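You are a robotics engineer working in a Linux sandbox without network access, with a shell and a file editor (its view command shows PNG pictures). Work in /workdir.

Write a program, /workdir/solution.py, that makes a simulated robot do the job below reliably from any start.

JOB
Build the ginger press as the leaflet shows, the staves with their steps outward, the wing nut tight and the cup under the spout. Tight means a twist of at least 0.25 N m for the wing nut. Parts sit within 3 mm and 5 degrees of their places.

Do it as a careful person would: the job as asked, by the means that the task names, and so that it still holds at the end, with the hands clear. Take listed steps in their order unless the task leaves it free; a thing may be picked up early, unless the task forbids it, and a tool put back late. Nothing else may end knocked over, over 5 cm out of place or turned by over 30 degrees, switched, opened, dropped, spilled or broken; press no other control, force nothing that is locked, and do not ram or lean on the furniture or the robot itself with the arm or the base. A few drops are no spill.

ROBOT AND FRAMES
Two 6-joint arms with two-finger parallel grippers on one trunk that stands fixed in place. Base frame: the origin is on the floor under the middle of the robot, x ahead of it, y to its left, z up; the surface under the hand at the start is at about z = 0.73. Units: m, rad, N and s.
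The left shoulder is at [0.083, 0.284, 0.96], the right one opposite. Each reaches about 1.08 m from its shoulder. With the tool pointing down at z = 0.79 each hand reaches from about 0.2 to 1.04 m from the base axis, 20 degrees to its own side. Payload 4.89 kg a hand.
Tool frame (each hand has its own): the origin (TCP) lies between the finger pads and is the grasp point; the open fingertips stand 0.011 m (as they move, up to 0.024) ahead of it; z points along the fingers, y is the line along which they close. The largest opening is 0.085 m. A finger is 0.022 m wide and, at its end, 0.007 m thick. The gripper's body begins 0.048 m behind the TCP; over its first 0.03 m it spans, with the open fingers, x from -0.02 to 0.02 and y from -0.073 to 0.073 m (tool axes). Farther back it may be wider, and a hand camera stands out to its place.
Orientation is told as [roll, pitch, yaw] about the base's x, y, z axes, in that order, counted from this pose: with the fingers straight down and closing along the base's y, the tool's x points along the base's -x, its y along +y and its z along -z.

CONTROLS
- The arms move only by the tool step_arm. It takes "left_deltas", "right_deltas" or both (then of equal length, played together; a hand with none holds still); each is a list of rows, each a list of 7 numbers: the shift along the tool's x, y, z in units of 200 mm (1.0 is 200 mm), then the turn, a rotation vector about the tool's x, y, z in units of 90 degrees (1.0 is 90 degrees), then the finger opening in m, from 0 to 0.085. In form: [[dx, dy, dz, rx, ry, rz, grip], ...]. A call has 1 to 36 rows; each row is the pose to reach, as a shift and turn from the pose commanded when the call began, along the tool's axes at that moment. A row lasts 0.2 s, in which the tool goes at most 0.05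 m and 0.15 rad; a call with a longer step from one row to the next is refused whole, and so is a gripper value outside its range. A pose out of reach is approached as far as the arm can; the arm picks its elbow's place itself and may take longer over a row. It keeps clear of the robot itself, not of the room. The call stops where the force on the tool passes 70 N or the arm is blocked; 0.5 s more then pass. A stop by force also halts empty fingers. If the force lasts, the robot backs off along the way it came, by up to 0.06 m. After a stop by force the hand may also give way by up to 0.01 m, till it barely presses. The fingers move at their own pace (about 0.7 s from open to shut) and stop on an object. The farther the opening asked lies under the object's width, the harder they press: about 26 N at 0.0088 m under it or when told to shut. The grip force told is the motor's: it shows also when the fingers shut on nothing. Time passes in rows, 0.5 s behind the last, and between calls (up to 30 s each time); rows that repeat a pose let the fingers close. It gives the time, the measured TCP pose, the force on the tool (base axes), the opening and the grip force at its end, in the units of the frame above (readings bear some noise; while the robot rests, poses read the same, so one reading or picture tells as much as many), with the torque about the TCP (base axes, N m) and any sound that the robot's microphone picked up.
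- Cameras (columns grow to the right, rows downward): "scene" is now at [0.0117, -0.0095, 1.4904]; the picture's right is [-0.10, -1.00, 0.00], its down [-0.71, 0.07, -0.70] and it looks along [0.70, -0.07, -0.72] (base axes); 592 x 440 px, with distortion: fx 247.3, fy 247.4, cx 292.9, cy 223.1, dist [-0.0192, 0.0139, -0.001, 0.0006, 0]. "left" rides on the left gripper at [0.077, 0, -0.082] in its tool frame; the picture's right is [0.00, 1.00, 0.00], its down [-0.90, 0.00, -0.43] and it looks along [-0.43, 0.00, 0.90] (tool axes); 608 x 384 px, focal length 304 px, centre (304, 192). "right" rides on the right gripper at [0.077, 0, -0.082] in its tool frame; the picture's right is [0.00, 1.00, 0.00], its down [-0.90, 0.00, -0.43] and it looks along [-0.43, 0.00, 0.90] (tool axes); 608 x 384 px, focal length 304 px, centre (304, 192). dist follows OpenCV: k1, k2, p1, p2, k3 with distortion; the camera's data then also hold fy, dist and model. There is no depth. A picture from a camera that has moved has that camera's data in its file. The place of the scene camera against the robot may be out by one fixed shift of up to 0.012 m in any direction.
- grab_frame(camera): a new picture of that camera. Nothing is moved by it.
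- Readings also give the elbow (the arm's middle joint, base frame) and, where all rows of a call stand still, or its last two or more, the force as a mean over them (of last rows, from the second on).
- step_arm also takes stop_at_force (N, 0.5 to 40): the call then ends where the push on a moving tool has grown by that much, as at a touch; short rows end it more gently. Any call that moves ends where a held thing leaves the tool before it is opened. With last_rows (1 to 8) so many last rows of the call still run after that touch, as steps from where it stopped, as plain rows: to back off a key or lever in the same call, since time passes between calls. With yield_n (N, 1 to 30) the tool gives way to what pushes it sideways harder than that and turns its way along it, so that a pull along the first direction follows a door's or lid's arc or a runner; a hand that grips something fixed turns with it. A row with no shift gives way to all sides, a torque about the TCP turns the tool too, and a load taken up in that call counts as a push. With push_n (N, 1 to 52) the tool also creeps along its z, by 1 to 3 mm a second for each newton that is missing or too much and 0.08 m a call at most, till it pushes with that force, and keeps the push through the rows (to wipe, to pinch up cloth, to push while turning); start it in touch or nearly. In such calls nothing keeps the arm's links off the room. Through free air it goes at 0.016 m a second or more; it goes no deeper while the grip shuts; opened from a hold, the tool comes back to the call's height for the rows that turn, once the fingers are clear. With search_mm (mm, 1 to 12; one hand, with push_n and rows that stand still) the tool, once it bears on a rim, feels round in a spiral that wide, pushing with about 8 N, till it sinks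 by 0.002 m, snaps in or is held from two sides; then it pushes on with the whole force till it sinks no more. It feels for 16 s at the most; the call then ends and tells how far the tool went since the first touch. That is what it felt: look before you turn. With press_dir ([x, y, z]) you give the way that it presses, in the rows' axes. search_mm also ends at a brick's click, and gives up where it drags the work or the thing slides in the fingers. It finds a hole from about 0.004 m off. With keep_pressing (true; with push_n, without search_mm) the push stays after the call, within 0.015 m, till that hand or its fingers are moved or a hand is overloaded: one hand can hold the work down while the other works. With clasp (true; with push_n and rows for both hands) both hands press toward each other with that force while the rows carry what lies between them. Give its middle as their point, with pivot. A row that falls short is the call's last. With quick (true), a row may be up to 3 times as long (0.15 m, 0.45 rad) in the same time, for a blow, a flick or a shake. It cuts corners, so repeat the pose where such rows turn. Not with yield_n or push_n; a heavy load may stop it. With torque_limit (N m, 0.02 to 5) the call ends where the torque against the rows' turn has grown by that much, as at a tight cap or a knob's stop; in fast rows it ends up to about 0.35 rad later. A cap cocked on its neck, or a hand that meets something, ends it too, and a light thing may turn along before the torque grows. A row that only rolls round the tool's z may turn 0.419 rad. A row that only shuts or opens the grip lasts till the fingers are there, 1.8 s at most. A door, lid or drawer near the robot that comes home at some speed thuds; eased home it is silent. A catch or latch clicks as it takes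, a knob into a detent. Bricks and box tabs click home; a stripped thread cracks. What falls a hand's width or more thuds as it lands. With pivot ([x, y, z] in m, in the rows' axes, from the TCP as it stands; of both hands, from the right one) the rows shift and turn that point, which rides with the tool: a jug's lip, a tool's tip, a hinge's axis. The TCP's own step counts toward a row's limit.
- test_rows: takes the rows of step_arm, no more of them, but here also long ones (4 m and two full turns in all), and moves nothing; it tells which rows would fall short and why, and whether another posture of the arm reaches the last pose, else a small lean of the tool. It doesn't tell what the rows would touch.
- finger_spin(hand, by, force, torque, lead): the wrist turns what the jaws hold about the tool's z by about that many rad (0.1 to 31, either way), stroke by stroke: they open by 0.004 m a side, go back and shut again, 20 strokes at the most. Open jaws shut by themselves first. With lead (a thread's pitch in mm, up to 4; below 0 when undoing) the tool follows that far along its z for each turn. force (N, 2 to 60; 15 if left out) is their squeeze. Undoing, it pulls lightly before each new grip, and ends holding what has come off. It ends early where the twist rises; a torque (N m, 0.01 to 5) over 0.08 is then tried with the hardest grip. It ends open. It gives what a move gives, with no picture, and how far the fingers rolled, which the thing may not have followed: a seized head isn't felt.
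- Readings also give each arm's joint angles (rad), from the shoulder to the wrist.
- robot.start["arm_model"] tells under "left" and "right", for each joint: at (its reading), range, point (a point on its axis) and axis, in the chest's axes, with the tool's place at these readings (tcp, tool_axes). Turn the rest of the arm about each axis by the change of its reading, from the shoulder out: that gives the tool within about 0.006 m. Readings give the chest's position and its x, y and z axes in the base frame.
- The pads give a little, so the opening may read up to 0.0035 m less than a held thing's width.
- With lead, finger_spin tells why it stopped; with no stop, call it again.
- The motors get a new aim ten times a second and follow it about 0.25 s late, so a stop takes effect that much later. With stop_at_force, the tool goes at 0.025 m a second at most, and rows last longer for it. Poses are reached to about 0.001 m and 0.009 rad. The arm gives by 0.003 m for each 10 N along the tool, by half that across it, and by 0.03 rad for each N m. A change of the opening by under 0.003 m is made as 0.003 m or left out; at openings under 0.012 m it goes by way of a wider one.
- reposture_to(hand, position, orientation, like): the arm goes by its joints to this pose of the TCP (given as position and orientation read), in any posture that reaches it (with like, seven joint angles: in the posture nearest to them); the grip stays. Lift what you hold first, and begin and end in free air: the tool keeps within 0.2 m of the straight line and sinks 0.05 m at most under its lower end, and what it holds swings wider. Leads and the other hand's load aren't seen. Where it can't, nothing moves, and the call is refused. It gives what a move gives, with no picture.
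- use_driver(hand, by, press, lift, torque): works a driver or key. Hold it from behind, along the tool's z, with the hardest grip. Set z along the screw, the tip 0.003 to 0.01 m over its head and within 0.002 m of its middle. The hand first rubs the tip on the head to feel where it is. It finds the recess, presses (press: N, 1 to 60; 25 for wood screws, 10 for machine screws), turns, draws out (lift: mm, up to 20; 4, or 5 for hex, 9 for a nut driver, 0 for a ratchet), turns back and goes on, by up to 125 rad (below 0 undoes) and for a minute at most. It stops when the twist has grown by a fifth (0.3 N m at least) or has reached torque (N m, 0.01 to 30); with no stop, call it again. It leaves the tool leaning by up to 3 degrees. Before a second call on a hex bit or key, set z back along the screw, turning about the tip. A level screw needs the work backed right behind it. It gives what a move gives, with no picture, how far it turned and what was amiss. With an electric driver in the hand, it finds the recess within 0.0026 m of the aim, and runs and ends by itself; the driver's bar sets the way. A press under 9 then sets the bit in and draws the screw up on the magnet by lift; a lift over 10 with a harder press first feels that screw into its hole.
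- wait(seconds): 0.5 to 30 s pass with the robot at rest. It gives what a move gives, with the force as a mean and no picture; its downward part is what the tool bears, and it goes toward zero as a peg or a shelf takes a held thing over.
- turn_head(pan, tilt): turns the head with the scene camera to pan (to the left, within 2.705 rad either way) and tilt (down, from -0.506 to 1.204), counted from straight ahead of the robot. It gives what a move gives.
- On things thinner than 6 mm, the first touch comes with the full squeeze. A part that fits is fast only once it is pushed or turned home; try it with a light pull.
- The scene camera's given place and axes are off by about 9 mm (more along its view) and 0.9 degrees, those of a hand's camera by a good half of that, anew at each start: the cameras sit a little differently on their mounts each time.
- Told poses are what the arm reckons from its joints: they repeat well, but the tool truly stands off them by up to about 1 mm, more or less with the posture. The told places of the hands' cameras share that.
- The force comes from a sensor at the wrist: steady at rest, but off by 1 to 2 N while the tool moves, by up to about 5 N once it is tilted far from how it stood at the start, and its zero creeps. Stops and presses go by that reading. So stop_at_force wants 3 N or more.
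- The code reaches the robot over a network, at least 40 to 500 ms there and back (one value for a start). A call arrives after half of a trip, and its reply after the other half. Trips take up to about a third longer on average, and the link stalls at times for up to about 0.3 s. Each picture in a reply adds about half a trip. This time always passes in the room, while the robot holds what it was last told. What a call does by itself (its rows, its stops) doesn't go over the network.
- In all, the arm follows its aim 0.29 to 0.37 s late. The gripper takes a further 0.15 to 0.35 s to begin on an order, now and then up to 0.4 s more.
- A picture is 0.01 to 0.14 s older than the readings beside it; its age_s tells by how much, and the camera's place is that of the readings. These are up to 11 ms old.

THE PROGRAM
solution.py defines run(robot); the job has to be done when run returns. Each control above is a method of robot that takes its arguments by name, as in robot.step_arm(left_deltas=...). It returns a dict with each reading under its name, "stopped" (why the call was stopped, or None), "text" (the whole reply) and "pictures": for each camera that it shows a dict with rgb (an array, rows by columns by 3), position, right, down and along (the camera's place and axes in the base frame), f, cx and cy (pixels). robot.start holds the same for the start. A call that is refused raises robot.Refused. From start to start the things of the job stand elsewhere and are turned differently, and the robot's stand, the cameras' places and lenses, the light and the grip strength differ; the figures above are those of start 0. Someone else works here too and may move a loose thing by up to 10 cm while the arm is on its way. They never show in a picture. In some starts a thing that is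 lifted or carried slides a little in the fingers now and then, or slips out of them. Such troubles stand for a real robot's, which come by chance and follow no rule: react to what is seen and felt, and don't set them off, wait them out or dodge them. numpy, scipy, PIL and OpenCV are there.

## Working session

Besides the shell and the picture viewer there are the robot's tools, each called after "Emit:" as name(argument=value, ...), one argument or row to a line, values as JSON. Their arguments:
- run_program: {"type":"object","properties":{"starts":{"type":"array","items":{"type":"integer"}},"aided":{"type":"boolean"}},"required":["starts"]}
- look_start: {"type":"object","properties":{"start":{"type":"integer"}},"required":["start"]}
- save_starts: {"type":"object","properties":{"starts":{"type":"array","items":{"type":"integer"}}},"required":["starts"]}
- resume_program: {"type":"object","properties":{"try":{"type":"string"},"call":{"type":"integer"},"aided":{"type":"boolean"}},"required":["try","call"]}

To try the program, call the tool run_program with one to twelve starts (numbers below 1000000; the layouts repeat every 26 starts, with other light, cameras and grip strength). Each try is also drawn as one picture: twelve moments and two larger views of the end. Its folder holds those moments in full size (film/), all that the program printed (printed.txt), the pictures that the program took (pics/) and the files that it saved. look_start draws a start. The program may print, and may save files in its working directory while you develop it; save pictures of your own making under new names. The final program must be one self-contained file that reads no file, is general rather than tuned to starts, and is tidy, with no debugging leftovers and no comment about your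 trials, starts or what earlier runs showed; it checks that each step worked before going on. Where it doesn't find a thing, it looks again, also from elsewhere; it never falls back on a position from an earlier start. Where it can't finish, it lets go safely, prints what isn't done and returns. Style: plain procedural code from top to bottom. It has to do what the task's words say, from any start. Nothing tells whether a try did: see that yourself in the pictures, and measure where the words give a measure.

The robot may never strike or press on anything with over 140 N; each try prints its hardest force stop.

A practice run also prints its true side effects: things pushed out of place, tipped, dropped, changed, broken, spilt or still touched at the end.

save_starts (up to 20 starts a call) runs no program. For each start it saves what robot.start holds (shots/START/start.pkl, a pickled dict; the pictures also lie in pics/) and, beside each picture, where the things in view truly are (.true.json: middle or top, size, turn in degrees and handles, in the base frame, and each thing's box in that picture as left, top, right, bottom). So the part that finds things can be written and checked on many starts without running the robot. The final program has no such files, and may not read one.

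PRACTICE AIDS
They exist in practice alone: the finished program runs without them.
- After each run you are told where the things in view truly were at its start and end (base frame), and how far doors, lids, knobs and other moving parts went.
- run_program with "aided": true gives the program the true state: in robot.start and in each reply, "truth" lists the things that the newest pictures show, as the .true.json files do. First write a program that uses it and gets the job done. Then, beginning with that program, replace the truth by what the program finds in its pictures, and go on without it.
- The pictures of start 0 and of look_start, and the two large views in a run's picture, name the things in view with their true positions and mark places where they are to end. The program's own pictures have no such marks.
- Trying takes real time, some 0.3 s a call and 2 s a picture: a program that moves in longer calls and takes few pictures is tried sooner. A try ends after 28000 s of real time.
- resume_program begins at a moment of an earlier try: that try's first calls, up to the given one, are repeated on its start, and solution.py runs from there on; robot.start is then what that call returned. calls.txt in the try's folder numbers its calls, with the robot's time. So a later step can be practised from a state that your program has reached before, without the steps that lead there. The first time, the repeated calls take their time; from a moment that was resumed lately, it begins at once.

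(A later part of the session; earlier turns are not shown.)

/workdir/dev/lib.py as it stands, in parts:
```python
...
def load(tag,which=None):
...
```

Emit:
run_program(
  starts=[2600,2602,2604,2606,2608,2610,2612,2614,2616,2618,2620,2622],
  aided=false,
)

```text
start 2600: the program ran to its end; ended at 1850 s after 894 calls; force stops 0; side effects: none; picture: runs/027_start2600/film.png
truly, at the start (base frame, m): stave middle [0.644, 0.311, 0.774], turned -6.0 degrees; stave middle [0.64, 0.27, 0.774], turned -6.0 degrees; stave middle [0.635, 0.228, 0.774], turned -6.0 degrees; stave middle [0.63, 0.186, 0.774], turned -6.0 degrees; stave middle [0.625, 0.144, 0.774], turned -6.0 degrees; stave middle [0.699, 0.305, 0.774], turned -6.0 degrees; stave middle [0.694, 0.263, 0.774], turned -6.0 degrees; stave middle [0.69, 0.222, 0.774], turned -6.0 degrees; stave middle [0.685, 0.18, 0.774], turned -6.0 degrees; stave middle [0.68, 0.138, 0.774], turned -6.0 degrees; wide hoop middle [0.825, 0.285, 0.737], turned 8.0 degrees; narrow hoop middle [0.978, 0.487, 0.737], turned 113.0 degrees; puck of grated ginger middle [0.636, -0.03, 0.74], turned 22.0 degrees; puck of grated ginger middle [0.907, -0.352, 0.74], turned 172.0 degrees; pressing plate middle [0.874, -0.195, 0.744], turned 38.0 degrees; pressing block middle [0.986, -0.136, 0.738], turned 57.0 degrees
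truly, at the end (base frame, m): stave middle [0.792, 0.045, 0.835], turned -180.0 degrees; stave middle [0.8, 0.067, 0.835], turned 144.0 degrees; stave middle [0.818, 0.009, 0.835], turned -108.0 degrees; stave middle [0.842, 0.009, 0.835], turned -72.0 degrees; stave middle [0.799, 0.023, 0.835], turned -144.0 degrees; stave middle [0.818, 0.081, 0.835], turned 108.0 degrees; wide hoop middle [0.83, 0.045, 0.817], turned 180.0 degrees; narrow hoop middle [0.828, 0.044, 0.862], turned -1.0 degrees; puck of grated ginger middle [0.83, 0.045, 0.82], turned 39.0 degrees; puck of grated ginger middle [0.83, 0.045, 0.84], turned -159.0 degrees; pressing plate middle [0.831, 0.046, 0.864], turned 45.0 degrees; pressing block middle [0.831, 0.045, 0.886], turned 89.0 degrees; thrust ring middle [0.829, 0.045, 0.9], turned -109.0 degrees; juice cup middle [0.83, -0.054, 0.76], turned -165.0 degrees; wing nut middle [0.83, 0.045, 0.921], turned 155.0 degrees; stave holder middle [0.662, 0.225, 0.74], turned -96.0 degrees
Trying again: the stave slipped out of the right hand
Trying again: the stave slipped out of the left hand
Trying again: the wide hoop slipped out of the left hand
Trying again: the wide hoop slipped out of the left hand
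Trying again: the plate slipped out of the right hand
Trying again: there was no room to take the wing nut
Trying again: there was no room to take the wing nut
The wing nut is tight, at a twist of 0.65 N m.
The press is built.

start 2602: the program ran to its end; ended at 1483 s after 688 calls; force stops 0; side effects: none; picture: runs/027_start2602/film.png
truly, at the start (base frame, m): stave middle [0.694, 0.313, 0.774], turned 6.0 degrees; stave middle [0.698, 0.271, 0.774], turned 6.0 degrees; stave middle [0.703, 0.229, 0.774], turned 6.0 degrees; stave middle [0.707, 0.188, 0.774], turned 6.0 degrees; stave middle [0.712, 0.146, 0.774], turned 6.0 degrees; stave middle [0.749, 0.319, 0.774], turned 6.0 degrees; stave middle [0.753, 0.277, 0.774], turned 6.0 degrees; stave middle [0.758, 0.235, 0.774], turned 6.0 degrees; stave middle [0.762, 0.194, 0.774], turned 6.0 degrees; stave middle [0.767, 0.152, 0.774], turned 6.0 degrees; wide hoop middle [0.882, 0.107, 0.737], turned -96.0 degrees; narrow hoop middle [0.93, 0.273, 0.737], turned -112.0 degrees; puck of grated ginger middle [1.049, -0.329, 0.74], turned 56.0 degrees; puck of grated ginger middle [0.758, -0.33, 0.74], turned -18.0 degrees; pressing plate middle [0.719, -0.426, 0.744], turned -98.0 degrees; pressing block middle [0.902, -0.451, 0.738], turned -76.0 degrees
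truly, at the end (base frame, m): stave middle [0.799, -0.033, 0.835], turned 145.0 degrees; stave middle [0.792, -0.055, 0.835], turned -180.0 degrees; stave middle [0.818, -0.091, 0.835], turned -108.0 degrees; stave middle [0.842, -0.091, 0.835], turned -72.0 degrees; stave middle [0.818, -0.019, 0.835], turned 108.0 degrees; stave middle [0.8, -0.077, 0.835], turned -144.0 degrees; wide hoop middle [0.83, -0.055, 0.817], turned 0.0 degrees; narrow hoop middle [0.83, -0.055, 0.862], turned 180.0 degrees; puck of grated ginger middle [0.828, -0.056, 0.82], turned 71.0 degrees; puck of grated ginger middle [0.829, -0.054, 0.84], turned -5.0 degrees; pressing plate middle [0.831, -0.055, 0.864], turned -70.0 degrees; pressing block middle [0.83, -0.054, 0.886], turned 90.0 degrees; thrust ring middle [0.829, -0.055, 0.9], turned -166.0 degrees; juice cup middle [0.829, -0.155, 0.76], turned 12.0 degrees; wing nut middle [0.83, -0.055, 0.921], turned -166.0 degrees; stave holder middle [0.73, 0.232, 0.74], turned -84.0 degrees
Trying again: the puck isn't where it was
The wing nut is tight, at a twist of 0.65 N m.
The press is built.

start 2604: the program ran to its end; ended at 1495 s after 678 calls; force stops 0; side effects: none; picture: runs/027_start2604/film.png
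truly, at the start (base frame, m): stave middle [0.75, 0.343, 0.774], turned -10.0 degrees; stave middle [0.742, 0.301, 0.774], turned -10.0 degrees; stave middle [0.735, 0.26, 0.774], turned -10.0 degrees; stave middle [0.727, 0.219, 0.774], turned -10.0 degrees; stave middle [0.72, 0.177, 0.774], turned -10.0 degrees; stave middle [0.804, 0.333, 0.774], turned -10.0 degrees; stave middle [0.796, 0.292, 0.774], turned -10.0 degrees; stave middle [0.789, 0.25, 0.774], turned -10.0 degrees; stave middle [0.782, 0.209, 0.774], turned -10.0 degrees; stave middle [0.774, 0.168, 0.774], turned -10.0 degrees; wide hoop middle [0.917, 0.11, 0.737], turned -6.0 degrees; narrow hoop middle [1.063, 0.314, 0.737], turned 147.0 degrees; puck of grated ginger middle [0.986, -0.202, 0.74], turned 53.0 degrees; puck of grated ginger middle [0.803, -0.242, 0.74], turned 111.0 degrees; pressing plate middle [0.663, -0.057, 0.744], turned 28.0 degrees; pressing block middle [0.722, -0.331, 0.738], turned 168.0 degrees
truly, at the end (base frame, m): stave middle [0.799, -0.032, 0.835], turned 143.0 degrees; stave middle [0.792, -0.055, 0.835], turned -180.0 degrees; stave middle [0.818, -0.091, 0.835], turned -108.0 degrees; stave middle [0.842, -0.091, 0.835], turned -72.0 degrees; stave middle [0.799, -0.077, 0.835], turned -144.0 degrees; stave middle [0.818, -0.019, 0.835], turned 108.0 degrees; wide hoop middle [0.83, -0.056, 0.817], turned 0.0 degrees; narrow hoop middle [0.83, -0.055, 0.862], turned -180.0 degrees; puck of grated ginger middle [0.832, -0.055, 0.82], turned 127.0 degrees; pressing plate middle [0.83, -0.054, 0.864], turned 21.0 degrees; pressing block middle [0.83, -0.055, 0.886], turned -90.0 degrees; thrust ring middle [0.829, -0.055, 0.9], turned 44.0 degrees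; juice cup middle [0.83, -0.154, 0.76], turned -40.0 degrees; wing nut middle [0.83, -0.055, 0.921], turned 16.0 degrees; stave holder middle [0.762, 0.255, 0.74], turned -100.0 degrees
Trying again: the narrow hoop has slid too far in the hand
The wing nut is tight, at a twist of 0.65 N m.
The press is built.

start 2606: the program ran to its end; ended at 1592 s after 837 calls; force stops 0; side effects: none; picture: runs/027_start2606/film.png
truly, at the start (base frame, m): stave middle [0.681, 0.221, 0.774], turned -2.0 degrees; stave middle [0.679, 0.179, 0.774], turned -2.0 degrees; stave middle [0.677, 0.137, 0.774], turned -2.0 degrees; stave middle [0.676, 0.095, 0.774], turned -2.0 degrees; stave middle [0.674, 0.053, 0.774], turned -2.0 degrees; stave middle [0.736, 0.219, 0.774], turned -2.0 degrees; stave middle [0.734, 0.177, 0.774], turned -2.0 degrees; stave middle [0.732, 0.135, 0.774], turned -2.0 degrees; stave middle [0.731, 0.093, 0.774], turned -2.0 degrees; stave middle [0.729, 0.051, 0.774], turned -2.0 degrees; wide hoop middle [0.918, 0.158, 0.737], turned -162.0 degrees; narrow hoop middle [0.969, 0.336, 0.737], turned -151.0 degrees; puck of grated ginger middle [1.002, -0.251, 0.74], turned -48.0 degrees; puck of grated ginger middle [0.706, -0.029, 0.74], turned 126.0 degrees; pressing plate middle [0.883, -0.371, 0.744], turned 179.0 degrees; pressing block middle [0.788, -0.23, 0.738], turned -159.0 degrees
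truly, at the end (base frame, m): stave middle [0.849, -0.033, 0.835], turned 144.0 degrees; stave middle [0.849, -0.077, 0.835], turned -144.0 degrees; stave middle [0.868, -0.091, 0.835], turned -108.0 degrees; stave middle [0.892, -0.091, 0.835], turned -72.0 degrees; stave middle [0.868, -0.019, 0.835], turned 108.0 degrees; stave middle [0.842, -0.055, 0.835], turned 180.0 degrees; wide hoop middle [0.879, -0.056, 0.817], turned 179.0 degrees; narrow hoop middle [0.879, -0.056, 0.862], turned 180.0 degrees; puck of grated ginger middle [0.879, -0.054, 0.84], turned -35.0 degrees; puck of grated ginger middle [0.88, -0.055, 0.82], turned 112.0 degrees; pressing plate middle [0.88, -0.055, 0.864], turned -155.0 degrees; pressing block middle [0.879, -0.055, 0.886], turned -91.0 degrees; thrust ring middle [0.88, -0.055, 0.9], turned 163.0 degrees; juice cup middle [0.879, -0.154, 0.76], turned -79.0 degrees; wing nut middle [0.88, -0.055, 0.921], turned -164.0 degrees
Trying again: the washer isn't where it was
The wing nut is tight, at a twist of 0.46 N m.
The press is built.

start 2608: the program ran to its end; ended at 1599 s after 731 calls; force stops 0; side effects: none; picture: runs/027_start2608/film.png
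truly, at the start (base frame, m): stave middle [0.729, 0.455, 0.774], turned 10.0 degrees; stave middle [0.737, 0.414, 0.774], turned 10.0 degrees; stave middle [0.744, 0.372, 0.774], turned 10.0 degrees; stave middle [0.751, 0.331, 0.774], turned 10.0 degrees; stave middle [0.758, 0.289, 0.774], turned 10.0 degrees; stave middle [0.784, 0.464, 0.774], turned 10.0 degrees; stave middle [0.791, 0.423, 0.774], turned 10.0 degrees; stave middle [0.798, 0.381, 0.774], turned 10.0 degrees; stave middle [0.805, 0.34, 0.774], turned 10.0 degrees; stave middle [0.812, 0.299, 0.774], turned 10.0 degrees; wide hoop middle [0.928, 0.259, 0.737], turned -88.0 degrees; narrow hoop middle [0.991, 0.494, 0.737], turned -45.0 degrees; puck of grated ginger middle [0.858, -0.147, 0.74], turned 71.0 degrees; puck of grated ginger middle [0.976, -0.209, 0.74], turned 70.0 degrees; pressing plate middle [0.85, -0.399, 0.744], turned 104.0 degrees; pressing block middle [0.669, 0.045, 0.738], turned 38.0 degrees
truly, at the end (base frame, m): stave middle [0.799, 0.073, 0.835], turned -144.0 degrees; stave middle [0.818, 0.059, 0.835], turned -108.0 degrees; stave middle [0.799, 0.117, 0.835], turned 144.0 degrees; stave middle [0.792, 0.095, 0.835], turned -180.0 degrees; stave middle [0.842, 0.059, 0.835], turned -72.0 degrees; wide hoop middle [0.83, 0.095, 0.817], turned -180.0 degrees; narrow hoop middle [0.83, 0.095, 0.862], turned -180.0 degrees; puck of grated ginger middle [0.829, 0.095, 0.82], turned 85.0 degrees; puck of grated ginger middle [0.829, 0.096, 0.84], turned 97.0 degrees; pressing plate middle [0.831, 0.095, 0.864], turned 165.0 degrees; pressing block middle [0.831, 0.095, 0.886], turned -91.0 degrees; thrust ring middle [0.83, 0.095, 0.9], turned -98.0 degrees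; juice cup middle [0.83, -0.005, 0.76], turned 143.0 degrees; wing nut middle [0.83, 0.095, 0.921], turned -15.0 degrees; stave holder middle [0.771, 0.377, 0.74], turned -80.0 degrees
The wing nut is tight, at a twist of 0.51 N m.
The press is built.

start 2610: the program ran to its end; ended at 2057 s after 890 calls; force stops 0; side effects: none; picture: runs/027_start2610/film.png
truly, at the start (base frame, m): stave middle [0.68, 0.344, 0.774], turned -4.0 degrees; stave middle [0.677, 0.302, 0.774], turned -4.0 degrees; stave middle [0.674, 0.26, 0.774], turned -4.0 degrees; stave middle [0.671, 0.218, 0.774], turned -4.0 degrees; stave middle [0.668, 0.176, 0.774], turned -4.0 degrees; stave middle [0.735, 0.34, 0.774], turned -4.0 degrees; stave middle [0.732, 0.298, 0.774], turned -4.0 degrees; stave middle [0.729, 0.256, 0.774], turned -4.0 degrees; stave middle [0.726, 0.214, 0.774], turned -4.0 degrees; stave middle [0.723, 0.172, 0.774], turned -4.0 degrees; wide hoop middle [0.687, 0.054, 0.737], turned 175.0 degrees; narrow hoop middle [0.926, 0.196, 0.737], turned -62.0 degrees; puck of grated ginger middle [1.025, -0.245, 0.74], turned 105.0 degrees; puck of grated ginger middle [0.64, -0.177, 0.74], turned -6.0 degrees; pressing plate middle [0.972, -0.136, 0.744], turned -24.0 degrees; pressing block middle [0.753, -0.24, 0.738], turned 116.0 degrees
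truly, at the end (base frame, m): stave middle [0.8, 0.017, 0.835], turned 144.0 degrees; stave middle [0.792, -0.005, 0.835], turned -180.0 degrees; stave middle [0.799, -0.027, 0.835], turned -144.0 degrees; stave middle [0.842, -0.041, 0.835], turned -72.0 degrees; stave middle [0.818, 0.031, 0.835], turned 108.0 degrees; stave middle [0.818, -0.041, 0.835], turned -108.0 degrees; wide hoop middle [0.83, -0.005, 0.817], turned 0.0 degrees; narrow hoop middle [0.83, -0.006, 0.862], turned 180.0 degrees; puck of grated ginger middle [0.83, -0.005, 0.84], turned 120.0 degrees; puck of grated ginger middle [0.83, -0.005, 0.82], turned 12.0 degrees; pressing plate middle [0.83, -0.004, 0.864], turned -135.0 degrees; pressing block middle [0.831, -0.005, 0.886], turned 90.0 degrees; thrust ring middle [0.83, -0.004, 0.9], turned -125.0 degrees; juice cup middle [0.831, -0.104, 0.76], turned 154.0 degrees; wing nut middle [0.83, -0.005, 0.921], turned 154.0 degrees; stave holder middle [0.702, 0.258, 0.74], turned -94.0 degrees
Trying again: the plate slipped out of the right hand
Trying again: there was no room to take the plate
Trying again: the plate isn't where it was
The wing nut is tight, at a twist of 0.37 N m.
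The press is built.

start 2612: the program ran to its end; ended at 1599 s after 652 calls; force stops 0; side effects: none; picture: runs/027_start2612/film.png
truly, at the start (base frame, m): stave middle [0.641, 0.311, 0.774], turned 35.0 degrees; stave middle [0.666, 0.276, 0.774], turned 35.0 degrees; stave middle [0.69, 0.242, 0.774], turned 35.0 degrees; stave middle [0.714, 0.208, 0.774], turned 35.0 degrees; stave middle [0.739, 0.174, 0.774], turned 35.0 degrees; stave middle [0.686, 0.343, 0.774], turned 35.0 degrees; stave middle [0.71, 0.308, 0.774], turned 35.0 degrees; stave middle [0.735, 0.274, 0.774], turned 35.0 degrees; stave middle [0.759, 0.24, 0.774], turned 35.0 degrees; stave middle [0.783, 0.206, 0.774], turned 35.0 degrees; wide hoop middle [0.919, 0.153, 0.737], turned 40.0 degrees; narrow hoop middle [0.975, 0.358, 0.737], turned 102.0 degrees; puck of grated ginger middle [0.745, -0.3, 0.74], turned -146.0 degrees; puck of grated ginger middle [0.952, -0.224, 0.74], turned 116.0 degrees; pressing plate middle [0.842, -0.319, 0.744], turned 171.0 degrees; pressing block middle [0.654, -0.251, 0.738], turned -89.0 degrees
truly, at the end (base frame, m): stave middle [0.818, 0.031, 0.835], turned 108.0 degrees; stave middle [0.799, -0.027, 0.835], turned -144.0 degrees; stave middle [0.841, -0.041, 0.835], turned -72.0 degrees; stave middle [0.792, -0.005, 0.835], turned -180.0 degrees; stave middle [0.799, 0.017, 0.835], turned 144.0 degrees; stave middle [0.818, -0.041, 0.835], turned -106.0 degrees; wide hoop middle [0.83, -0.005, 0.817], turned 0.0 degrees; narrow hoop middle [0.829, -0.006, 0.862], turned -1.0 degrees; puck of grated ginger middle [0.83, -0.003, 0.82], turned -130.0 degrees; pressing plate middle [0.83, -0.005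, 0.864], turned -169.0 degrees; pressing block middle [0.83, -0.005, 0.886], turned -90.0 degrees; thrust ring middle [0.83, -0.005, 0.9], turned -148.0 degrees; juice cup middle [0.83, -0.104, 0.76], turned -179.0 degrees; wing nut middle [0.83, -0.005, 0.921], turned 16.0 degrees; stave holder middle [0.712, 0.258, 0.74], turned -55.0 degrees
The wing nut is tight, at a twist of 0.46 N m.
The press is built.

start 2614: the program ran to its end; ended at 1886 s after 851 calls; force stops 0; side effects: none; picture: runs/027_start2614/film.png
truly, at the start (base frame, m): stave middle [0.74, 0.311, 0.774], turned -17.0 degrees; stave middle [0.728, 0.271, 0.774], turned -17.0 degrees; stave middle [0.715, 0.231, 0.774], turned -17.0 degrees; stave middle [0.703, 0.191, 0.774], turned -17.0 degrees; stave middle [0.69, 0.151, 0.774], turned -17.0 degrees; stave middle [0.793, 0.295, 0.774], turned -17.0 degrees; stave middle [0.78, 0.255, 0.774], turned -17.0 degrees; stave middle [0.768, 0.214, 0.774], turned -17.0 degrees; stave middle [0.755, 0.174, 0.774], turned -17.0 degrees; stave middle [0.743, 0.134, 0.774], turned -17.0 degrees; wide hoop middle [0.948, 0.139, 0.737], turned -92.0 degrees; narrow hoop middle [0.939, 0.279, 0.737], turned -87.0 degrees; puck of grated ginger middle [0.739, 0.053, 0.74], turned 105.0 degrees; puck of grated ginger middle [0.693, -0.273, 0.74], turned 92.0 degrees; pressing plate middle [0.995, -0.224, 0.744], turned 39.0 degrees; pressing block middle [0.723, -0.154, 0.738], turned 179.0 degrees
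truly, at the end (base frame, m): stave middle [0.849, -0.033, 0.835], turned 144.0 degrees; stave middle [0.849, -0.077, 0.835], turned -144.0 degrees; stave middle [0.869, -0.092, 0.835], turned -108.0 degrees; stave middle [0.892, -0.092, 0.835], turned -72.0 degrees; stave middle [0.842, -0.055, 0.835], turned 180.0 degrees; stave middle [0.868, -0.019, 0.835], turned 108.0 degrees; wide hoop middle [0.88, -0.055, 0.817], turned 0.0 degrees; narrow hoop middle [0.879, -0.055, 0.862], turned -180.0 degrees; puck of grated ginger middle [0.88, -0.055, 0.82], turned 94.0 degrees; puck of grated ginger middle [0.88, -0.056, 0.84], turned 105.0 degrees; pressing plate middle [0.88, -0.056, 0.864], turned 41.0 degrees; pressing block middle [0.88, -0.054, 0.886], turned 89.0 degrees; thrust ring middle [0.879, -0.054, 0.9], turned -106.0 degrees; juice cup middle [0.879, -0.155, 0.76], turned -179.0 degrees; wing nut middle [0.88, -0.055, 0.921], turned 16.0 degrees; stave holder middle [0.741, 0.223, 0.74], turned -107.0 degrees
The wing nut is tight, at a twist of 0.65 N m.
The press is built.

start 2616: the program ran to its end; ended at 1875 s after 857 calls; force stops 0; side effects: none; picture: runs/027_start2616/film.png
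truly, at the start (base frame, m): stave middle [0.776, 0.346, 0.774], turned 3.0 degrees; stave middle [0.778, 0.304, 0.774], turned 3.0 degrees; stave middle [0.78, 0.262, 0.774], turned 3.0 degrees; stave middle [0.782, 0.22, 0.774], turned 3.0 degrees; stave middle [0.784, 0.178, 0.774], turned 3.0 degrees; stave middle [0.831, 0.349, 0.774], turned 3.0 degrees; stave middle [0.833, 0.307, 0.774], turned 3.0 degrees; stave middle [0.835, 0.265, 0.774], turned 3.0 degrees; stave middle [0.837, 0.223, 0.774], turned 3.0 degrees; stave middle [0.839, 0.181, 0.774], turned 3.0 degrees; wide hoop middle [0.973, 0.284, 0.737], turned -104.0 degrees; narrow hoop middle [0.856, 0.472, 0.737], turned -108.0 degrees; puck of grated ginger middle [0.704, -0.241, 0.74], turned 16.0 degrees; puck of grated ginger middle [0.726, 0.057, 0.74], turned -177.0 degrees; pressing plate middle [0.984, -0.309, 0.744], turned -175.0 degrees; pressing block middle [0.725, -0.359, 0.738], turned -6.0 degrees
truly, at the end (base frame, m): stave middle [0.849, 0.067, 0.835], turned 144.0 degrees; stave middle [0.849, 0.023, 0.835], turned -144.0 degrees; stave middle [0.842, 0.045, 0.835], turned -180.0 degrees; stave middle [0.892, 0.009, 0.835], turned -72.0 degrees; stave middle [0.868, 0.009, 0.835], turned -108.0 degrees; wide hoop middle [0.88, 0.045, 0.817], turned -180.0 degrees; narrow hoop middle [0.88, 0.045, 0.862], turned 0.0 degrees; puck of grated ginger middle [0.88, 0.046, 0.82], turned 179.0 degrees; pressing plate middle [0.881, 0.046, 0.864], turned -151.0 degrees; pressing block middle [0.879, 0.045, 0.886], turned 90.0 degrees; thrust ring middle [0.88, 0.046, 0.9], turned 74.0 degrees; juice cup middle [0.879, -0.054, 0.76], turned -136.0 degrees; wing nut middle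 [0.88, 0.045, 0.921], turned 156.0 degrees; stave holder middle [0.808, 0.263, 0.74], turned -87.0 degrees
Trying again: the fingers didn't close on the wing nut as they should
The wing nut is tight, at a twist of 0.46 N m.
The press is built.

start 2618: the program ran to its end; ended at 1632 s after 730 calls; force stops 0; side effects: none; picture: runs/027_start2618/film.png
truly, at the start (base frame, m): stave middle [0.697, 0.468, 0.774], turned -22.0 degrees; stave middle [0.681, 0.429, 0.774], turned -22.0 degrees; stave middle [0.666, 0.39, 0.774], turned -22.0 degrees; stave middle [0.65, 0.352, 0.774], turned -22.0 degrees; stave middle [0.634, 0.313, 0.774], turned -22.0 degrees; stave middle [0.748, 0.448, 0.774], turned -22.0 degrees; stave middle [0.732, 0.409, 0.774], turned -22.0 degrees; stave middle [0.717, 0.37, 0.774], turned -22.0 degrees; stave middle [0.701, 0.331, 0.774], turned -22.0 degrees; stave middle [0.685, 0.292, 0.774], turned -22.0 degrees; wide hoop middle [0.905, 0.248, 0.737], turned 147.0 degrees; narrow hoop middle [1.01, 0.437, 0.737], turned 144.0 degrees; puck of grated ginger middle [0.708, -0.317, 0.74], turned -121.0 degrees; puck of grated ginger middle [0.59, 0.18, 0.74], turned 85.0 degrees; pressing plate middle [0.901, -0.27, 0.744], turned 109.0 degrees; pressing block middle [0.631, -0.228, 0.738], turned 162.0 degrees
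truly, at the end (base frame, m): stave middle [0.799, 0.117, 0.835], turned 145.0 degrees; stave middle [0.792, 0.095, 0.835], turned 180.0 degrees; stave middle [0.818, 0.059, 0.835], turned -108.0 degrees; stave middle [0.799, 0.073, 0.835], turned -144.0 degrees; stave middle [0.818, 0.131, 0.835], turned 109.0 degrees; stave middle [0.842, 0.059, 0.835], turned -72.0 degrees; wide hoop middle [0.83, 0.095, 0.817], turned -180.0 degrees; narrow hoop middle [0.829, 0.095, 0.862], turned 0.0 degrees; puck of grated ginger middle [0.831, 0.096, 0.82], turned -92.0 degrees; puck of grated ginger middle [0.83, 0.096, 0.84], turned 83.0 degrees; pressing plate middle [0.83, 0.094, 0.864], turned 152.0 degrees; pressing block middle [0.831, 0.095, 0.886], turned 91.0 degrees; thrust ring middle [0.829, 0.095, 0.9], turned -32.0 degrees; juice cup middle [0.83, -0.004, 0.76], turned -24.0 degrees; wing nut middle [0.83, 0.095, 0.921], turned 166.0 degrees; stave holder middle [0.691, 0.38, 0.74], turned -112.0 degrees
The wing nut is tight, at a twist of 0.65 N m.
The press is built.

start 2620: the program ran to its end; ended at 1801 s after 900 calls; force stops 0; side effects: none; picture: runs/027_start2620/film.png
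truly, at the start (base frame, m): stave middle [0.74, 0.3, 0.774], turned -4.0 degrees; stave middle [0.737, 0.258, 0.774], turned -4.0 degrees; stave middle [0.735, 0.216, 0.774], turned -4.0 degrees; stave middle [0.732, 0.174, 0.774], turned -4.0 degrees; stave middle [0.729, 0.132, 0.774], turned -4.0 degrees; stave middle [0.795, 0.296, 0.774], turned -4.0 degrees; stave middle [0.792, 0.254, 0.774], turned -4.0 degrees; stave middle [0.789, 0.213, 0.774], turned -4.0 degrees; stave middle [0.787, 0.171, 0.774], turned -4.0 degrees; stave middle [0.784, 0.129, 0.774], turned -4.0 degrees; wide hoop middle [1.045, 0.127, 0.737], turned 135.0 degrees; narrow hoop middle [0.931, 0.38, 0.737], turned -122.0 degrees; puck of grated ginger middle [0.854, -0.244, 0.74], turned 103.0 degrees; puck of grated ginger middle [0.767, -0.125, 0.74], turned 72.0 degrees; pressing plate middle [0.806, -0.39, 0.744], turned 87.0 degrees; pressing block middle [0.725, -0.308, 0.738], turned 53.0 degrees
truly, at the end (base frame, m): stave middle [0.892, -0.005, 0.835], turned 179.0 degrees; stave middle [0.899, 0.017, 0.835], turned 144.0 degrees; stave middle [0.918, -0.041, 0.835], turned -108.0 degrees; stave middle [0.919, 0.031, 0.835], turned 108.0 degrees; stave middle [0.899, -0.027, 0.835], turned -144.0 degrees; stave middle [0.941, -0.041, 0.835], turned -72.0 degrees; wide hoop middle [0.93, -0.004, 0.817], turned -180.0 degrees; narrow hoop middle [0.928, -0.006, 0.862], turned 180.0 degrees; puck of grated ginger middle [0.928, -0.005, 0.82], turned 118.0 degrees; puck of grated ginger middle [0.93, -0.004, 0.84], turned 77.0 degrees; pressing plate middle [0.931, -0.004, 0.864], turned 101.0 degrees; pressing block middle [0.929, -0.005, 0.886], turned 91.0 degrees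; thrust ring middle [0.929, -0.004, 0.9], turned 109.0 degrees; juice cup middle [0.929, -0.105, 0.76], turned -55.0 degrees; wing nut middle [0.93, -0.005, 0.921], turned -124.0 degrees; stave holder middle [0.762, 0.214, 0.74], turned -94.0 degrees
Trying again: the puck slipped out of the right hand
Trying again: the wide hoop has shifted
Trying again: the fingers didn't close on the wing nut as they should
The wing nut is tight, at a twist of 0.65 N m.
The press is built.

start 2622: the program ran to its end; ended at 1983 s after 845 calls; force stops 0; side effects: none; picture: runs/027_start2622/film.png
truly, at the start (base frame, m): stave middle [0.714, 0.286, 0.774], turned -11.0 degrees; stave middle [0.706, 0.245, 0.774], turned -11.0 degrees; stave middle [0.699, 0.203, 0.774], turned -11.0 degrees; stave middle [0.691, 0.162, 0.774], turned -11.0 degrees; stave middle [0.683, 0.121, 0.774], turned -11.0 degrees; stave middle [0.768, 0.276, 0.774], turned -11.0 degrees; stave middle [0.76, 0.235, 0.774], turned -11.0 degrees; stave middle [0.753, 0.193, 0.774], turned -11.0 degrees; stave middle [0.745, 0.152, 0.774], turned -11.0 degrees; stave middle [0.737, 0.111, 0.774], turned -11.0 degrees; wide hoop middle [0.97, 0.206, 0.737], turned -95.0 degrees; narrow hoop middle [0.918, 0.365, 0.737], turned 21.0 degrees; puck of grated ginger middle [0.734, -0.525, 0.74], turned -72.0 degrees; puck of grated ginger middle [0.646, -0.199, 0.74], turned 23.0 degrees; pressing plate middle [0.747, -0.1, 0.744], turned 120.0 degrees; pressing block middle [0.753, -0.427, 0.738], turned -92.0 degrees
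truly, at the end (base frame, m): stave middle [0.842, -0.055, 0.835], turned 180.0 degrees; stave middle [0.85, -0.077, 0.835], turned -144.0 degrees; stave middle [0.868, -0.091, 0.835], turned -108.0 degrees; stave middle [0.849, -0.033, 0.835], turned 144.0 degrees; stave middle [0.868, -0.019, 0.835], turned 108.0 degrees; stave middle [0.892, -0.091, 0.835], turned -72.0 degrees; wide hoop middle [0.88, -0.054, 0.817], turned -180.0 degrees; narrow hoop middle [0.881, -0.055, 0.862], turned -180.0 degrees; puck of grated ginger middle [0.88, -0.057, 0.82], turned -44.0 degrees; puck of grated ginger middle [0.88, -0.054, 0.84], turned 50.0 degrees; pressing plate middle [0.88, -0.055, 0.864], turned 121.0 degrees; pressing block middle [0.88, -0.054, 0.886], turned -90.0 degrees; thrust ring middle [0.88, -0.056, 0.9], turned 74.0 degrees; juice cup middle [0.88, -0.155, 0.76], turned 10.0 degrees; wing nut middle [0.88, -0.055, 0.921], turned 16.0 degrees; stave holder middle [0.726, 0.198, 0.74], turned -101.0 degrees
Trying again: the puck isn't where it was
The wing nut is tight, at a twist of 0.65 N m.
The press is built.
```

```bash
cd /workdir; cp solution.py dev/solution_027.py; ls runs/027_start2610 runs/027_start2610/film; ls runs/027_start2610/pics | tail -5; tail -5 runs/027_start2610/calls.txt | cut -c1-300
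```

```text
runs/027_start2610:
calls.txt
film
film.png
pics
printed.txt
solution.py

runs/027_start2610/film:
00_0s.png
01_58s.png
02_107s.png
03_219s.png
04_303s.png
05_479s.png
06_665s.png
07_982s.png
08_1177s.png
09_1477s.png
10_1726s.png
11_2057s.png
939_right.png
949_left.json
949_left.png
950_right.json
950_right.png
886 2045.0 s step_arm
887 2045.1 s grab_frame
888 2045.3 s grab_frame
889 2053.1 s step_arm
890 2057.0 s step_arm
```

View /workdir/runs/027_start2610/film.png

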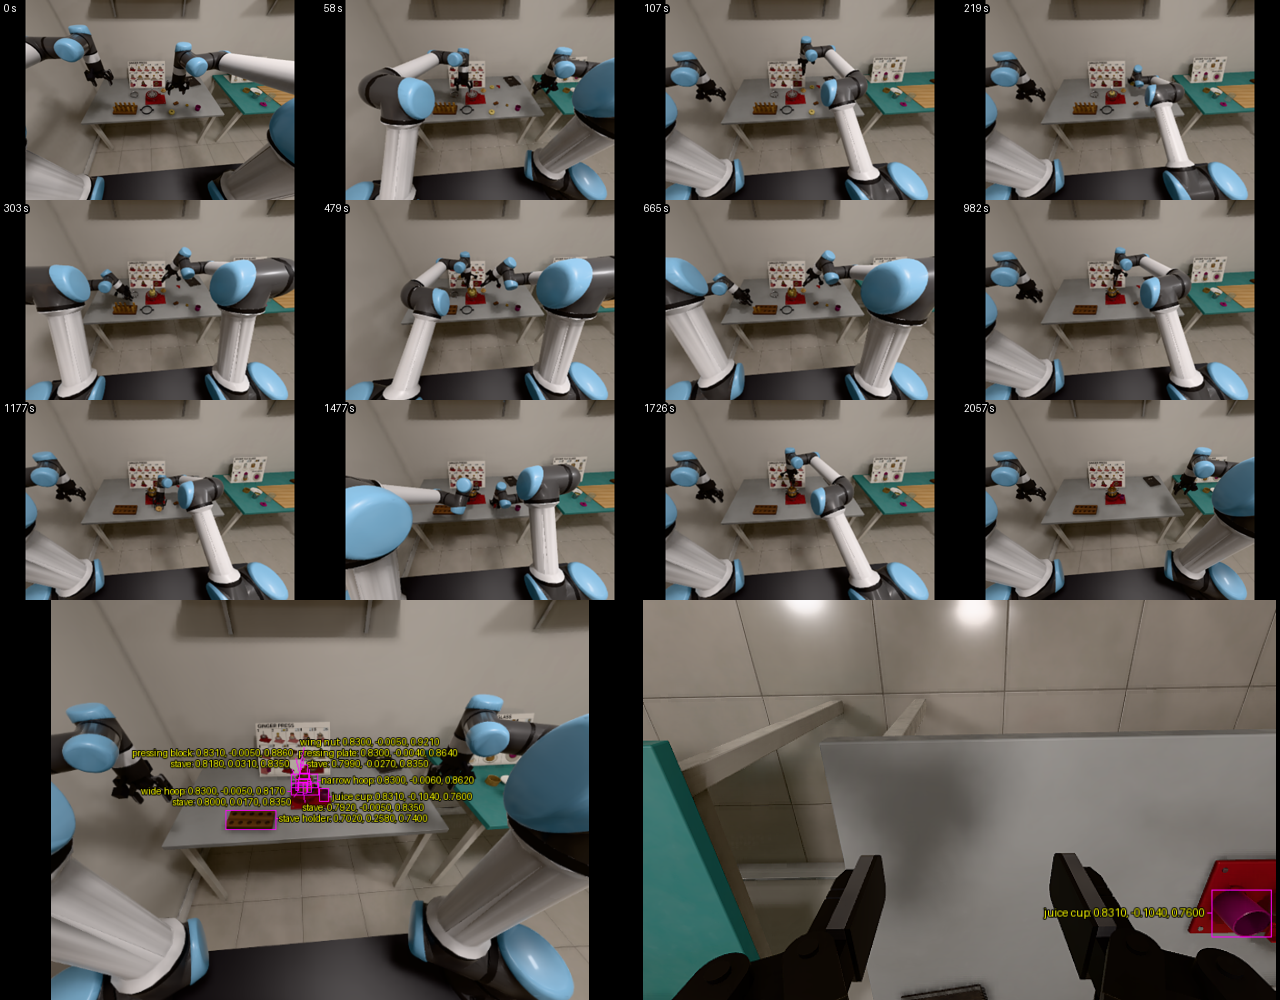

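```bash
cd /workdir; cat runs/027_start2610/pics/950_right.json | head -c 600; echo; cat > dev/ends.py <<'EOF'
import sys,glob,json,cv2,numpy as np,os,re
P={0:(.83,.045),2:(.83,-.055),4:(.83,-.055),6:(.88,-.055),8:(.83,.095),10:(.83,-.005),12:(.83,-.005),14:(.88,-.055),16:(.88,.045),18:(.83,.095),20:(.93,-.005),22:(.88,-.055)}
P.update(eval(os.environ.get('P','{}')))
def crop(p,pt,r,S):
    j=json.load(open(p[:-3]+'json')); d=np.array(pt)-j['position']; z=d@j['along']
    u=j['cx']+j['f']*(d@j['right'])/z; v=j['cy']+j['f']*(d@j['down'])/z; s=j['f']*r/z
    if z<.05 or not(30<u<578 and 30<v<354): return None
    M=np.array([[S/2/s,0,S/2-u*S/2/s],[0,S/2/s,S/2-v*S/2/s]]); im=cv2.warpAffine(cv2.imread(p),M,(S,S),flags=cv2.INTER_CUBIC)
    return np.uint8(255*(im/255.)**.7)
tiles=[]
for d in sorted(glob.glob(f'/workdir/runs/{sys.argv[1]}_start*')):
    n=int(d.split('start')[-1]); x,y=P[n%26]
    pics=sorted((p for p in glob.glob(d+'/pics/*.png') if 'scene' not in p),key=lambda p:-int(os.path.basename(p).split('_')[0]))
    pt,r=((x,y-.09,.775),.06) if sys.argv[2]=='cup' else ((x,y,.865),.085)
    ims=[c for c in (crop(p,pt,r,250) for p in pics[:12]) if c is not None][:2]
    ims+= [np.zeros((250,250,3),np.uint8)]*(2-len(ims))
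    t=np.hstack(ims); cv2.putText(t,str(n),(4,18),0,.6,(0,255,255),2); tiles.append(t)
while len(tiles)%3: tiles.append(0*tiles[0])
cv2.imwrite(f'/workdir/view/end_{sys.argv[2]}.png',np.vstack([np.hstack(tiles[i:i+3]) for i in range(0,len(tiles),3)]))
EOF
python3 dev/ends.py 027 cup; python3 dev/ends.py 027 press
```

```text
{"position": [0.8068, -0.2507, 0.8867], "right": [-0.9648, 0.2628, 0.0059], "down": [0.2053, 0.7393, 0.6414], "along": [0.1642, 0.62, -0.7672], "f": 304.3, "cx": 304.0, "cy": 192.0, "age_s": 0.051}
```

View /workdir/view/end_cup.png

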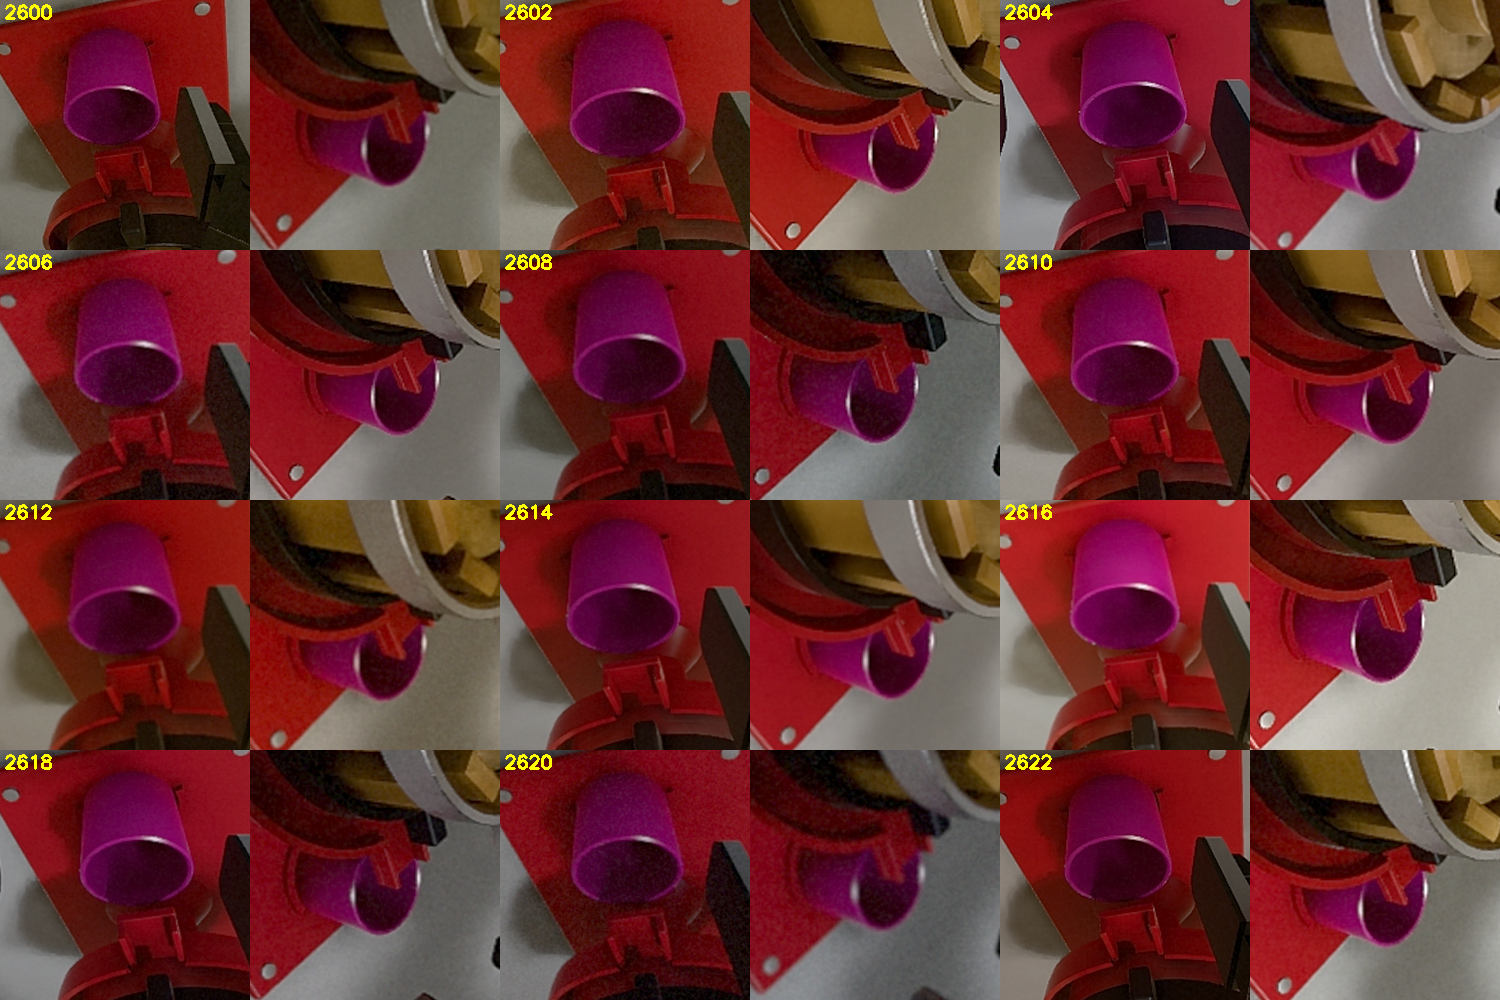

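View /workdir/view/end_press.png

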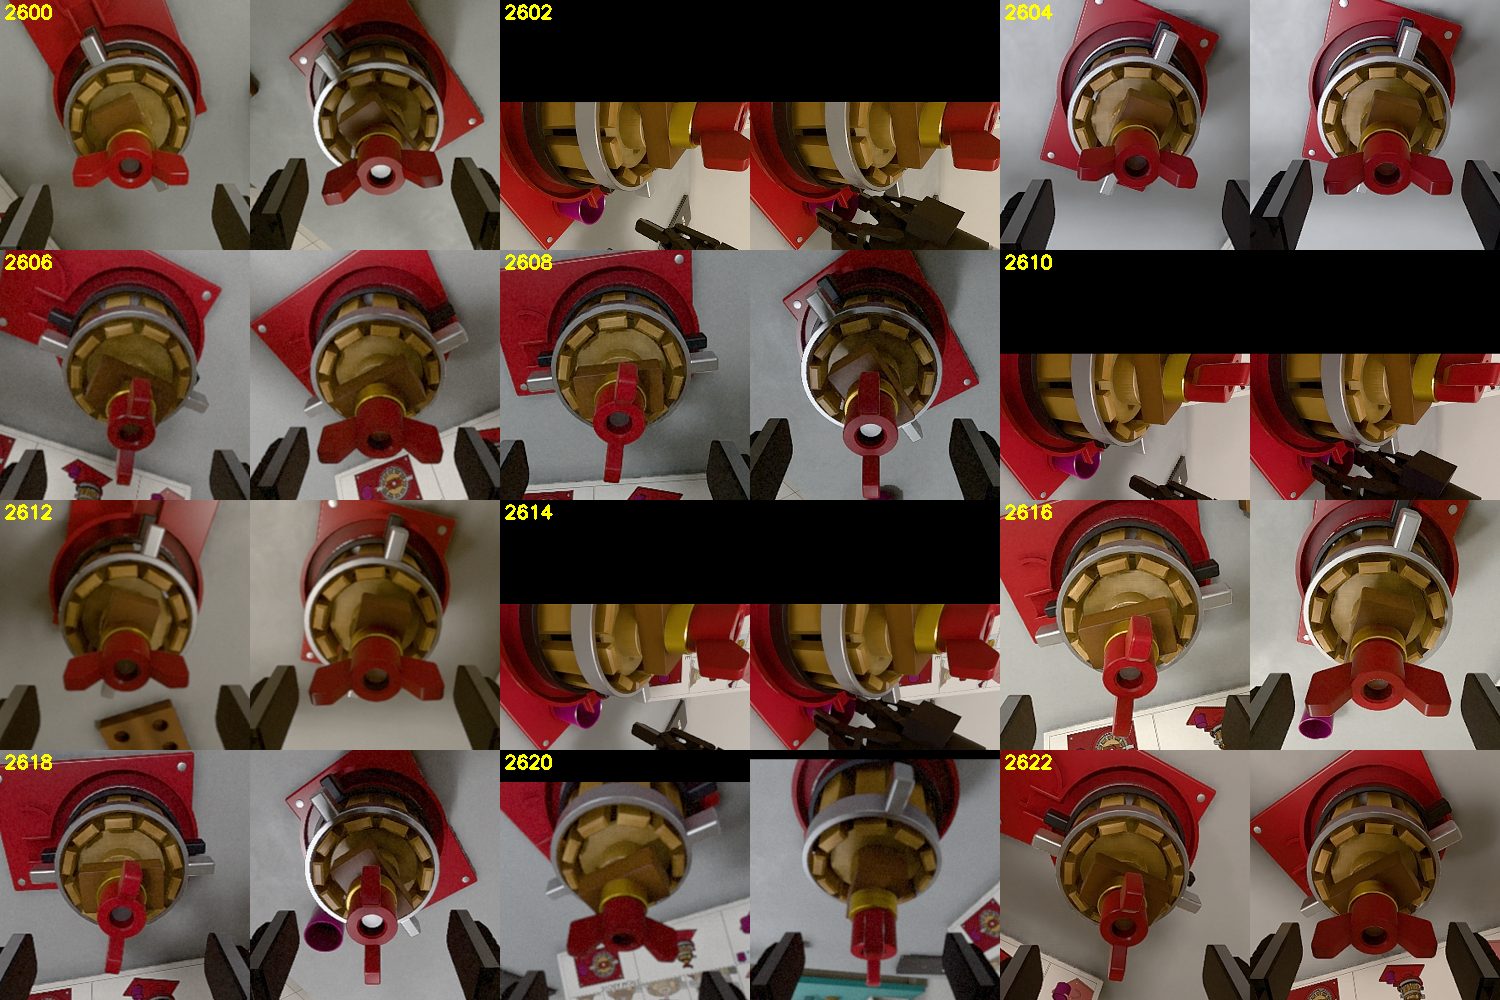

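```bash
cd /workdir; for s in 2616 2620; do echo == $s; python3 - <<EOF
import itertools
L=[l.split() for l in open('runs/027_start$s/calls.txt') if l[0].isdigit()]
ab={'step_arm':'s','wait':'w','grab_frame':'G'}
out='';
for l in L[-330:]:
    c=ab.get(l[-1],'?')
    out+= ('\n%s %s '%(l[0],l[1]) if c=='G' else '')+c
print(out.replace('\n',' | '))
EOF
ls runs/027_start$s/pics/*.png | sed 's/.*\///;s/.png//' | sort -n | tail -40 | tr '\n' ' '; echo; done
```

```text
== 2616
wsw | 531 1249.2 Gswswswsw | 540 1267.6 Gswswswsw | 549 1285.1 Gswswswsw | 558 1303.2 Gswswswsw | 567 1321.1 Gswswswsw | 576 1339.7 Gswswswsw | 585 1357.6 Gswswswsw | 594 1376.1 Gswswswsw | 603 1394.3 Gswswswsw | 612 1407.5 Gswswswsw | 621 1426.4 Gswswswsw | 630 1444.5 Gswswswsw | 639 1463.0 Gswswswsw | 648 1481.8 Gswswswsw | 657 1500.9 Gswswswsw | 666 1519.2 Gswswswsw | 675 1538.0 Gswswswsw | 684 1556.6 Gswswsswsw | 694 1581.9 Gswswsswsw | 704 1608.9 Gswswsss | 712 1626.5 Gswswsswsw | 722 1651.1 Gswswsswsw | 732 1675.0 Gswswswswswswswswswswswswswswswswswswswswswswswswswswswswswswswswswswswswswswswswswswswswsws | 824 1803.6 Gs | 826 1809.1 Gssssswsss | 836 1835.8 G | 837 1836.5 Gss | 840 1841.3 G | 841 1842.0 Gss | 844 1847.0 G | 845 1847.7 Gsssswsss | 854 1861.3 G | 855 1861.9 Gss
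506_left 508_left 543_left 545_left 554_left 564_left 573_left 582_left 592_left 601_left 610_left 619_left 629_left 638_left 647_left 656_left 666_left 675_left 684_left 693_left 703_left 712_left 721_left 730_left 740_left 750_left 760_left 768_left 779_left 789_left 882_left 884_right 895_left 896_right 899_left 900_right 903_left 904_right 913_left 914_right 
== 2620
ss | 573 1225.3 Gsssswss | 581 1241.2 Gssswss | 588 1257.1 Gs | 590 1258.4 Gsssswssss | 600 1283.0 Gsssswsss | 609 1304.0 G | 610 1304.2 Gssssws | 617 1311.6 G | 618 1311.8 Gss | 621 1320.8 Gswswswsw | 630 1333.9 Gswswswsw | 639 1348.9 Gswswswsw | 648 1363.4 Gswswswsw | 657 1378.6 Gswswswsw | 666 1394.2 Gswswswsw | 675 1409.2 Gswswswsw | 684 1424.1 Gswswswsw | 693 1439.4 Gswswswsw | 702 1454.5 Gswswswsw | 711 1469.7 Gswswswsw | 720 1484.0 Gswswswsw | 729 1499.2 Gswswswsw | 738 1514.2 Gswswswsw | 747 1529.5 Gswswswsw | 756 1544.0 Gswswswsw | 765 1559.7 Gswswswsw | 774 1574.4 Gswswswsw | 783 1589.2 Gswswswsw | 792 1604.0 Gswswsswsw | 802 1625.8 Gswswsswsw | 812 1646.1 Gswswsswsw | 822 1667.5 Gswswsswsw | 832 1688.2 Gswswsswsw | 842 1709.7 Gswswswswswswswswswswsws | 866 1741.2 Gs | 868 1744.8 Gssssswsss | 878 1767.8 G | 879 1768.0 Gss | 882 1771.7 G | 883 1771.9 Gss | 886 1776.1 G | 887 1776.2 Gssssswsss | 897 1788.8 G | 898 1789.0 Gss
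652_left 661_left 662_right 670_left 671_right 674_left 683_left 692_left 701_left 710_left 720_left 729_left 738_left 747_left 756_left 766_left 775_left 784_left 793_left 802_left 812_left 821_left 830_left 839_left 848_left 859_left 869_left 879_left 889_left 900_left 924_left 926_right 936_left 937_right 940_left 941_right 944_left 945_right 955_left 956_right 
```

```bash
cd /workdir; python3 - <<'EOF'
L=[l.split() for l in open('runs/027_start2620/calls.txt') if l[0].isdigit()]
ab={'step_arm':'s','wait':'w','grab_frame':'G'}
out=''
for l in L[490:625]:
    c=ab.get(l[-1],'?'); out+= (' | %s %s '%(l[0],l[1]) if c=='G' else '')+c
print(out)
import cv2,numpy as np,glob,os
def sheet(d,lo,hi):
    ps=sorted(glob.glob(d+'/pics/*.png'),key=lambda p:int(os.path.basename(p).split('_')[0]))
    ps=[p for p in ps if lo<=int(os.path.basename(p).split('_')[0])<=hi]
    out=[]
    for p in ps:
        im=cv2.resize(np.uint8(255*(cv2.imread(p)/255.)**.7),(380,240)); cv2.putText(im,d[-4:]+' '+os.path.basename(p)[:-4],(4,16),0,.55,(0,255,255),2); out.append(im)
    return out
T=sheet('runs/027_start2616',750,779)+sheet('runs/027_start2620',560,662)
print(len(T)); T=T[:20]
while len(T)%4: T.append(0*T[0])
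cv2.imwrite('view/a.png',np.vstack([np.hstack(T[i:i+4]) for i in range(0,len(T),4)]))
EOF
```

```text
s | 492 1061.3 G | 493 1061.5 Gsssssws | 501 1073.5 G | 502 1073.6 Gs | 504 1077.9 Gsssswssss | 514 1102.2 G | 515 1102.3 Gssssssws | 524 1113.0 G | 525 1113.1 Gs | 527 1118.1 Gsssswsss | 536 1135.6 Gsssswss | 544 1147.5 Gsssswwswsss | 556 1171.2 Gs | 558 1177.7 Gs | 560 1182.5 Gs | 562 1187.3 Gss | 565 1209.5 Gsssswss | 573 1225.3 Gsssswss | 581 1241.2 Gssswss | 588 1257.1 Gs | 590 1258.4 Gsssswssss | 600 1283.0 Gsssswsss | 609 1304.0 G | 610 1304.2 Gssssws | 617 1311.6 G | 618 1311.8 Gss | 621 1320.8 Gswsw
23
```

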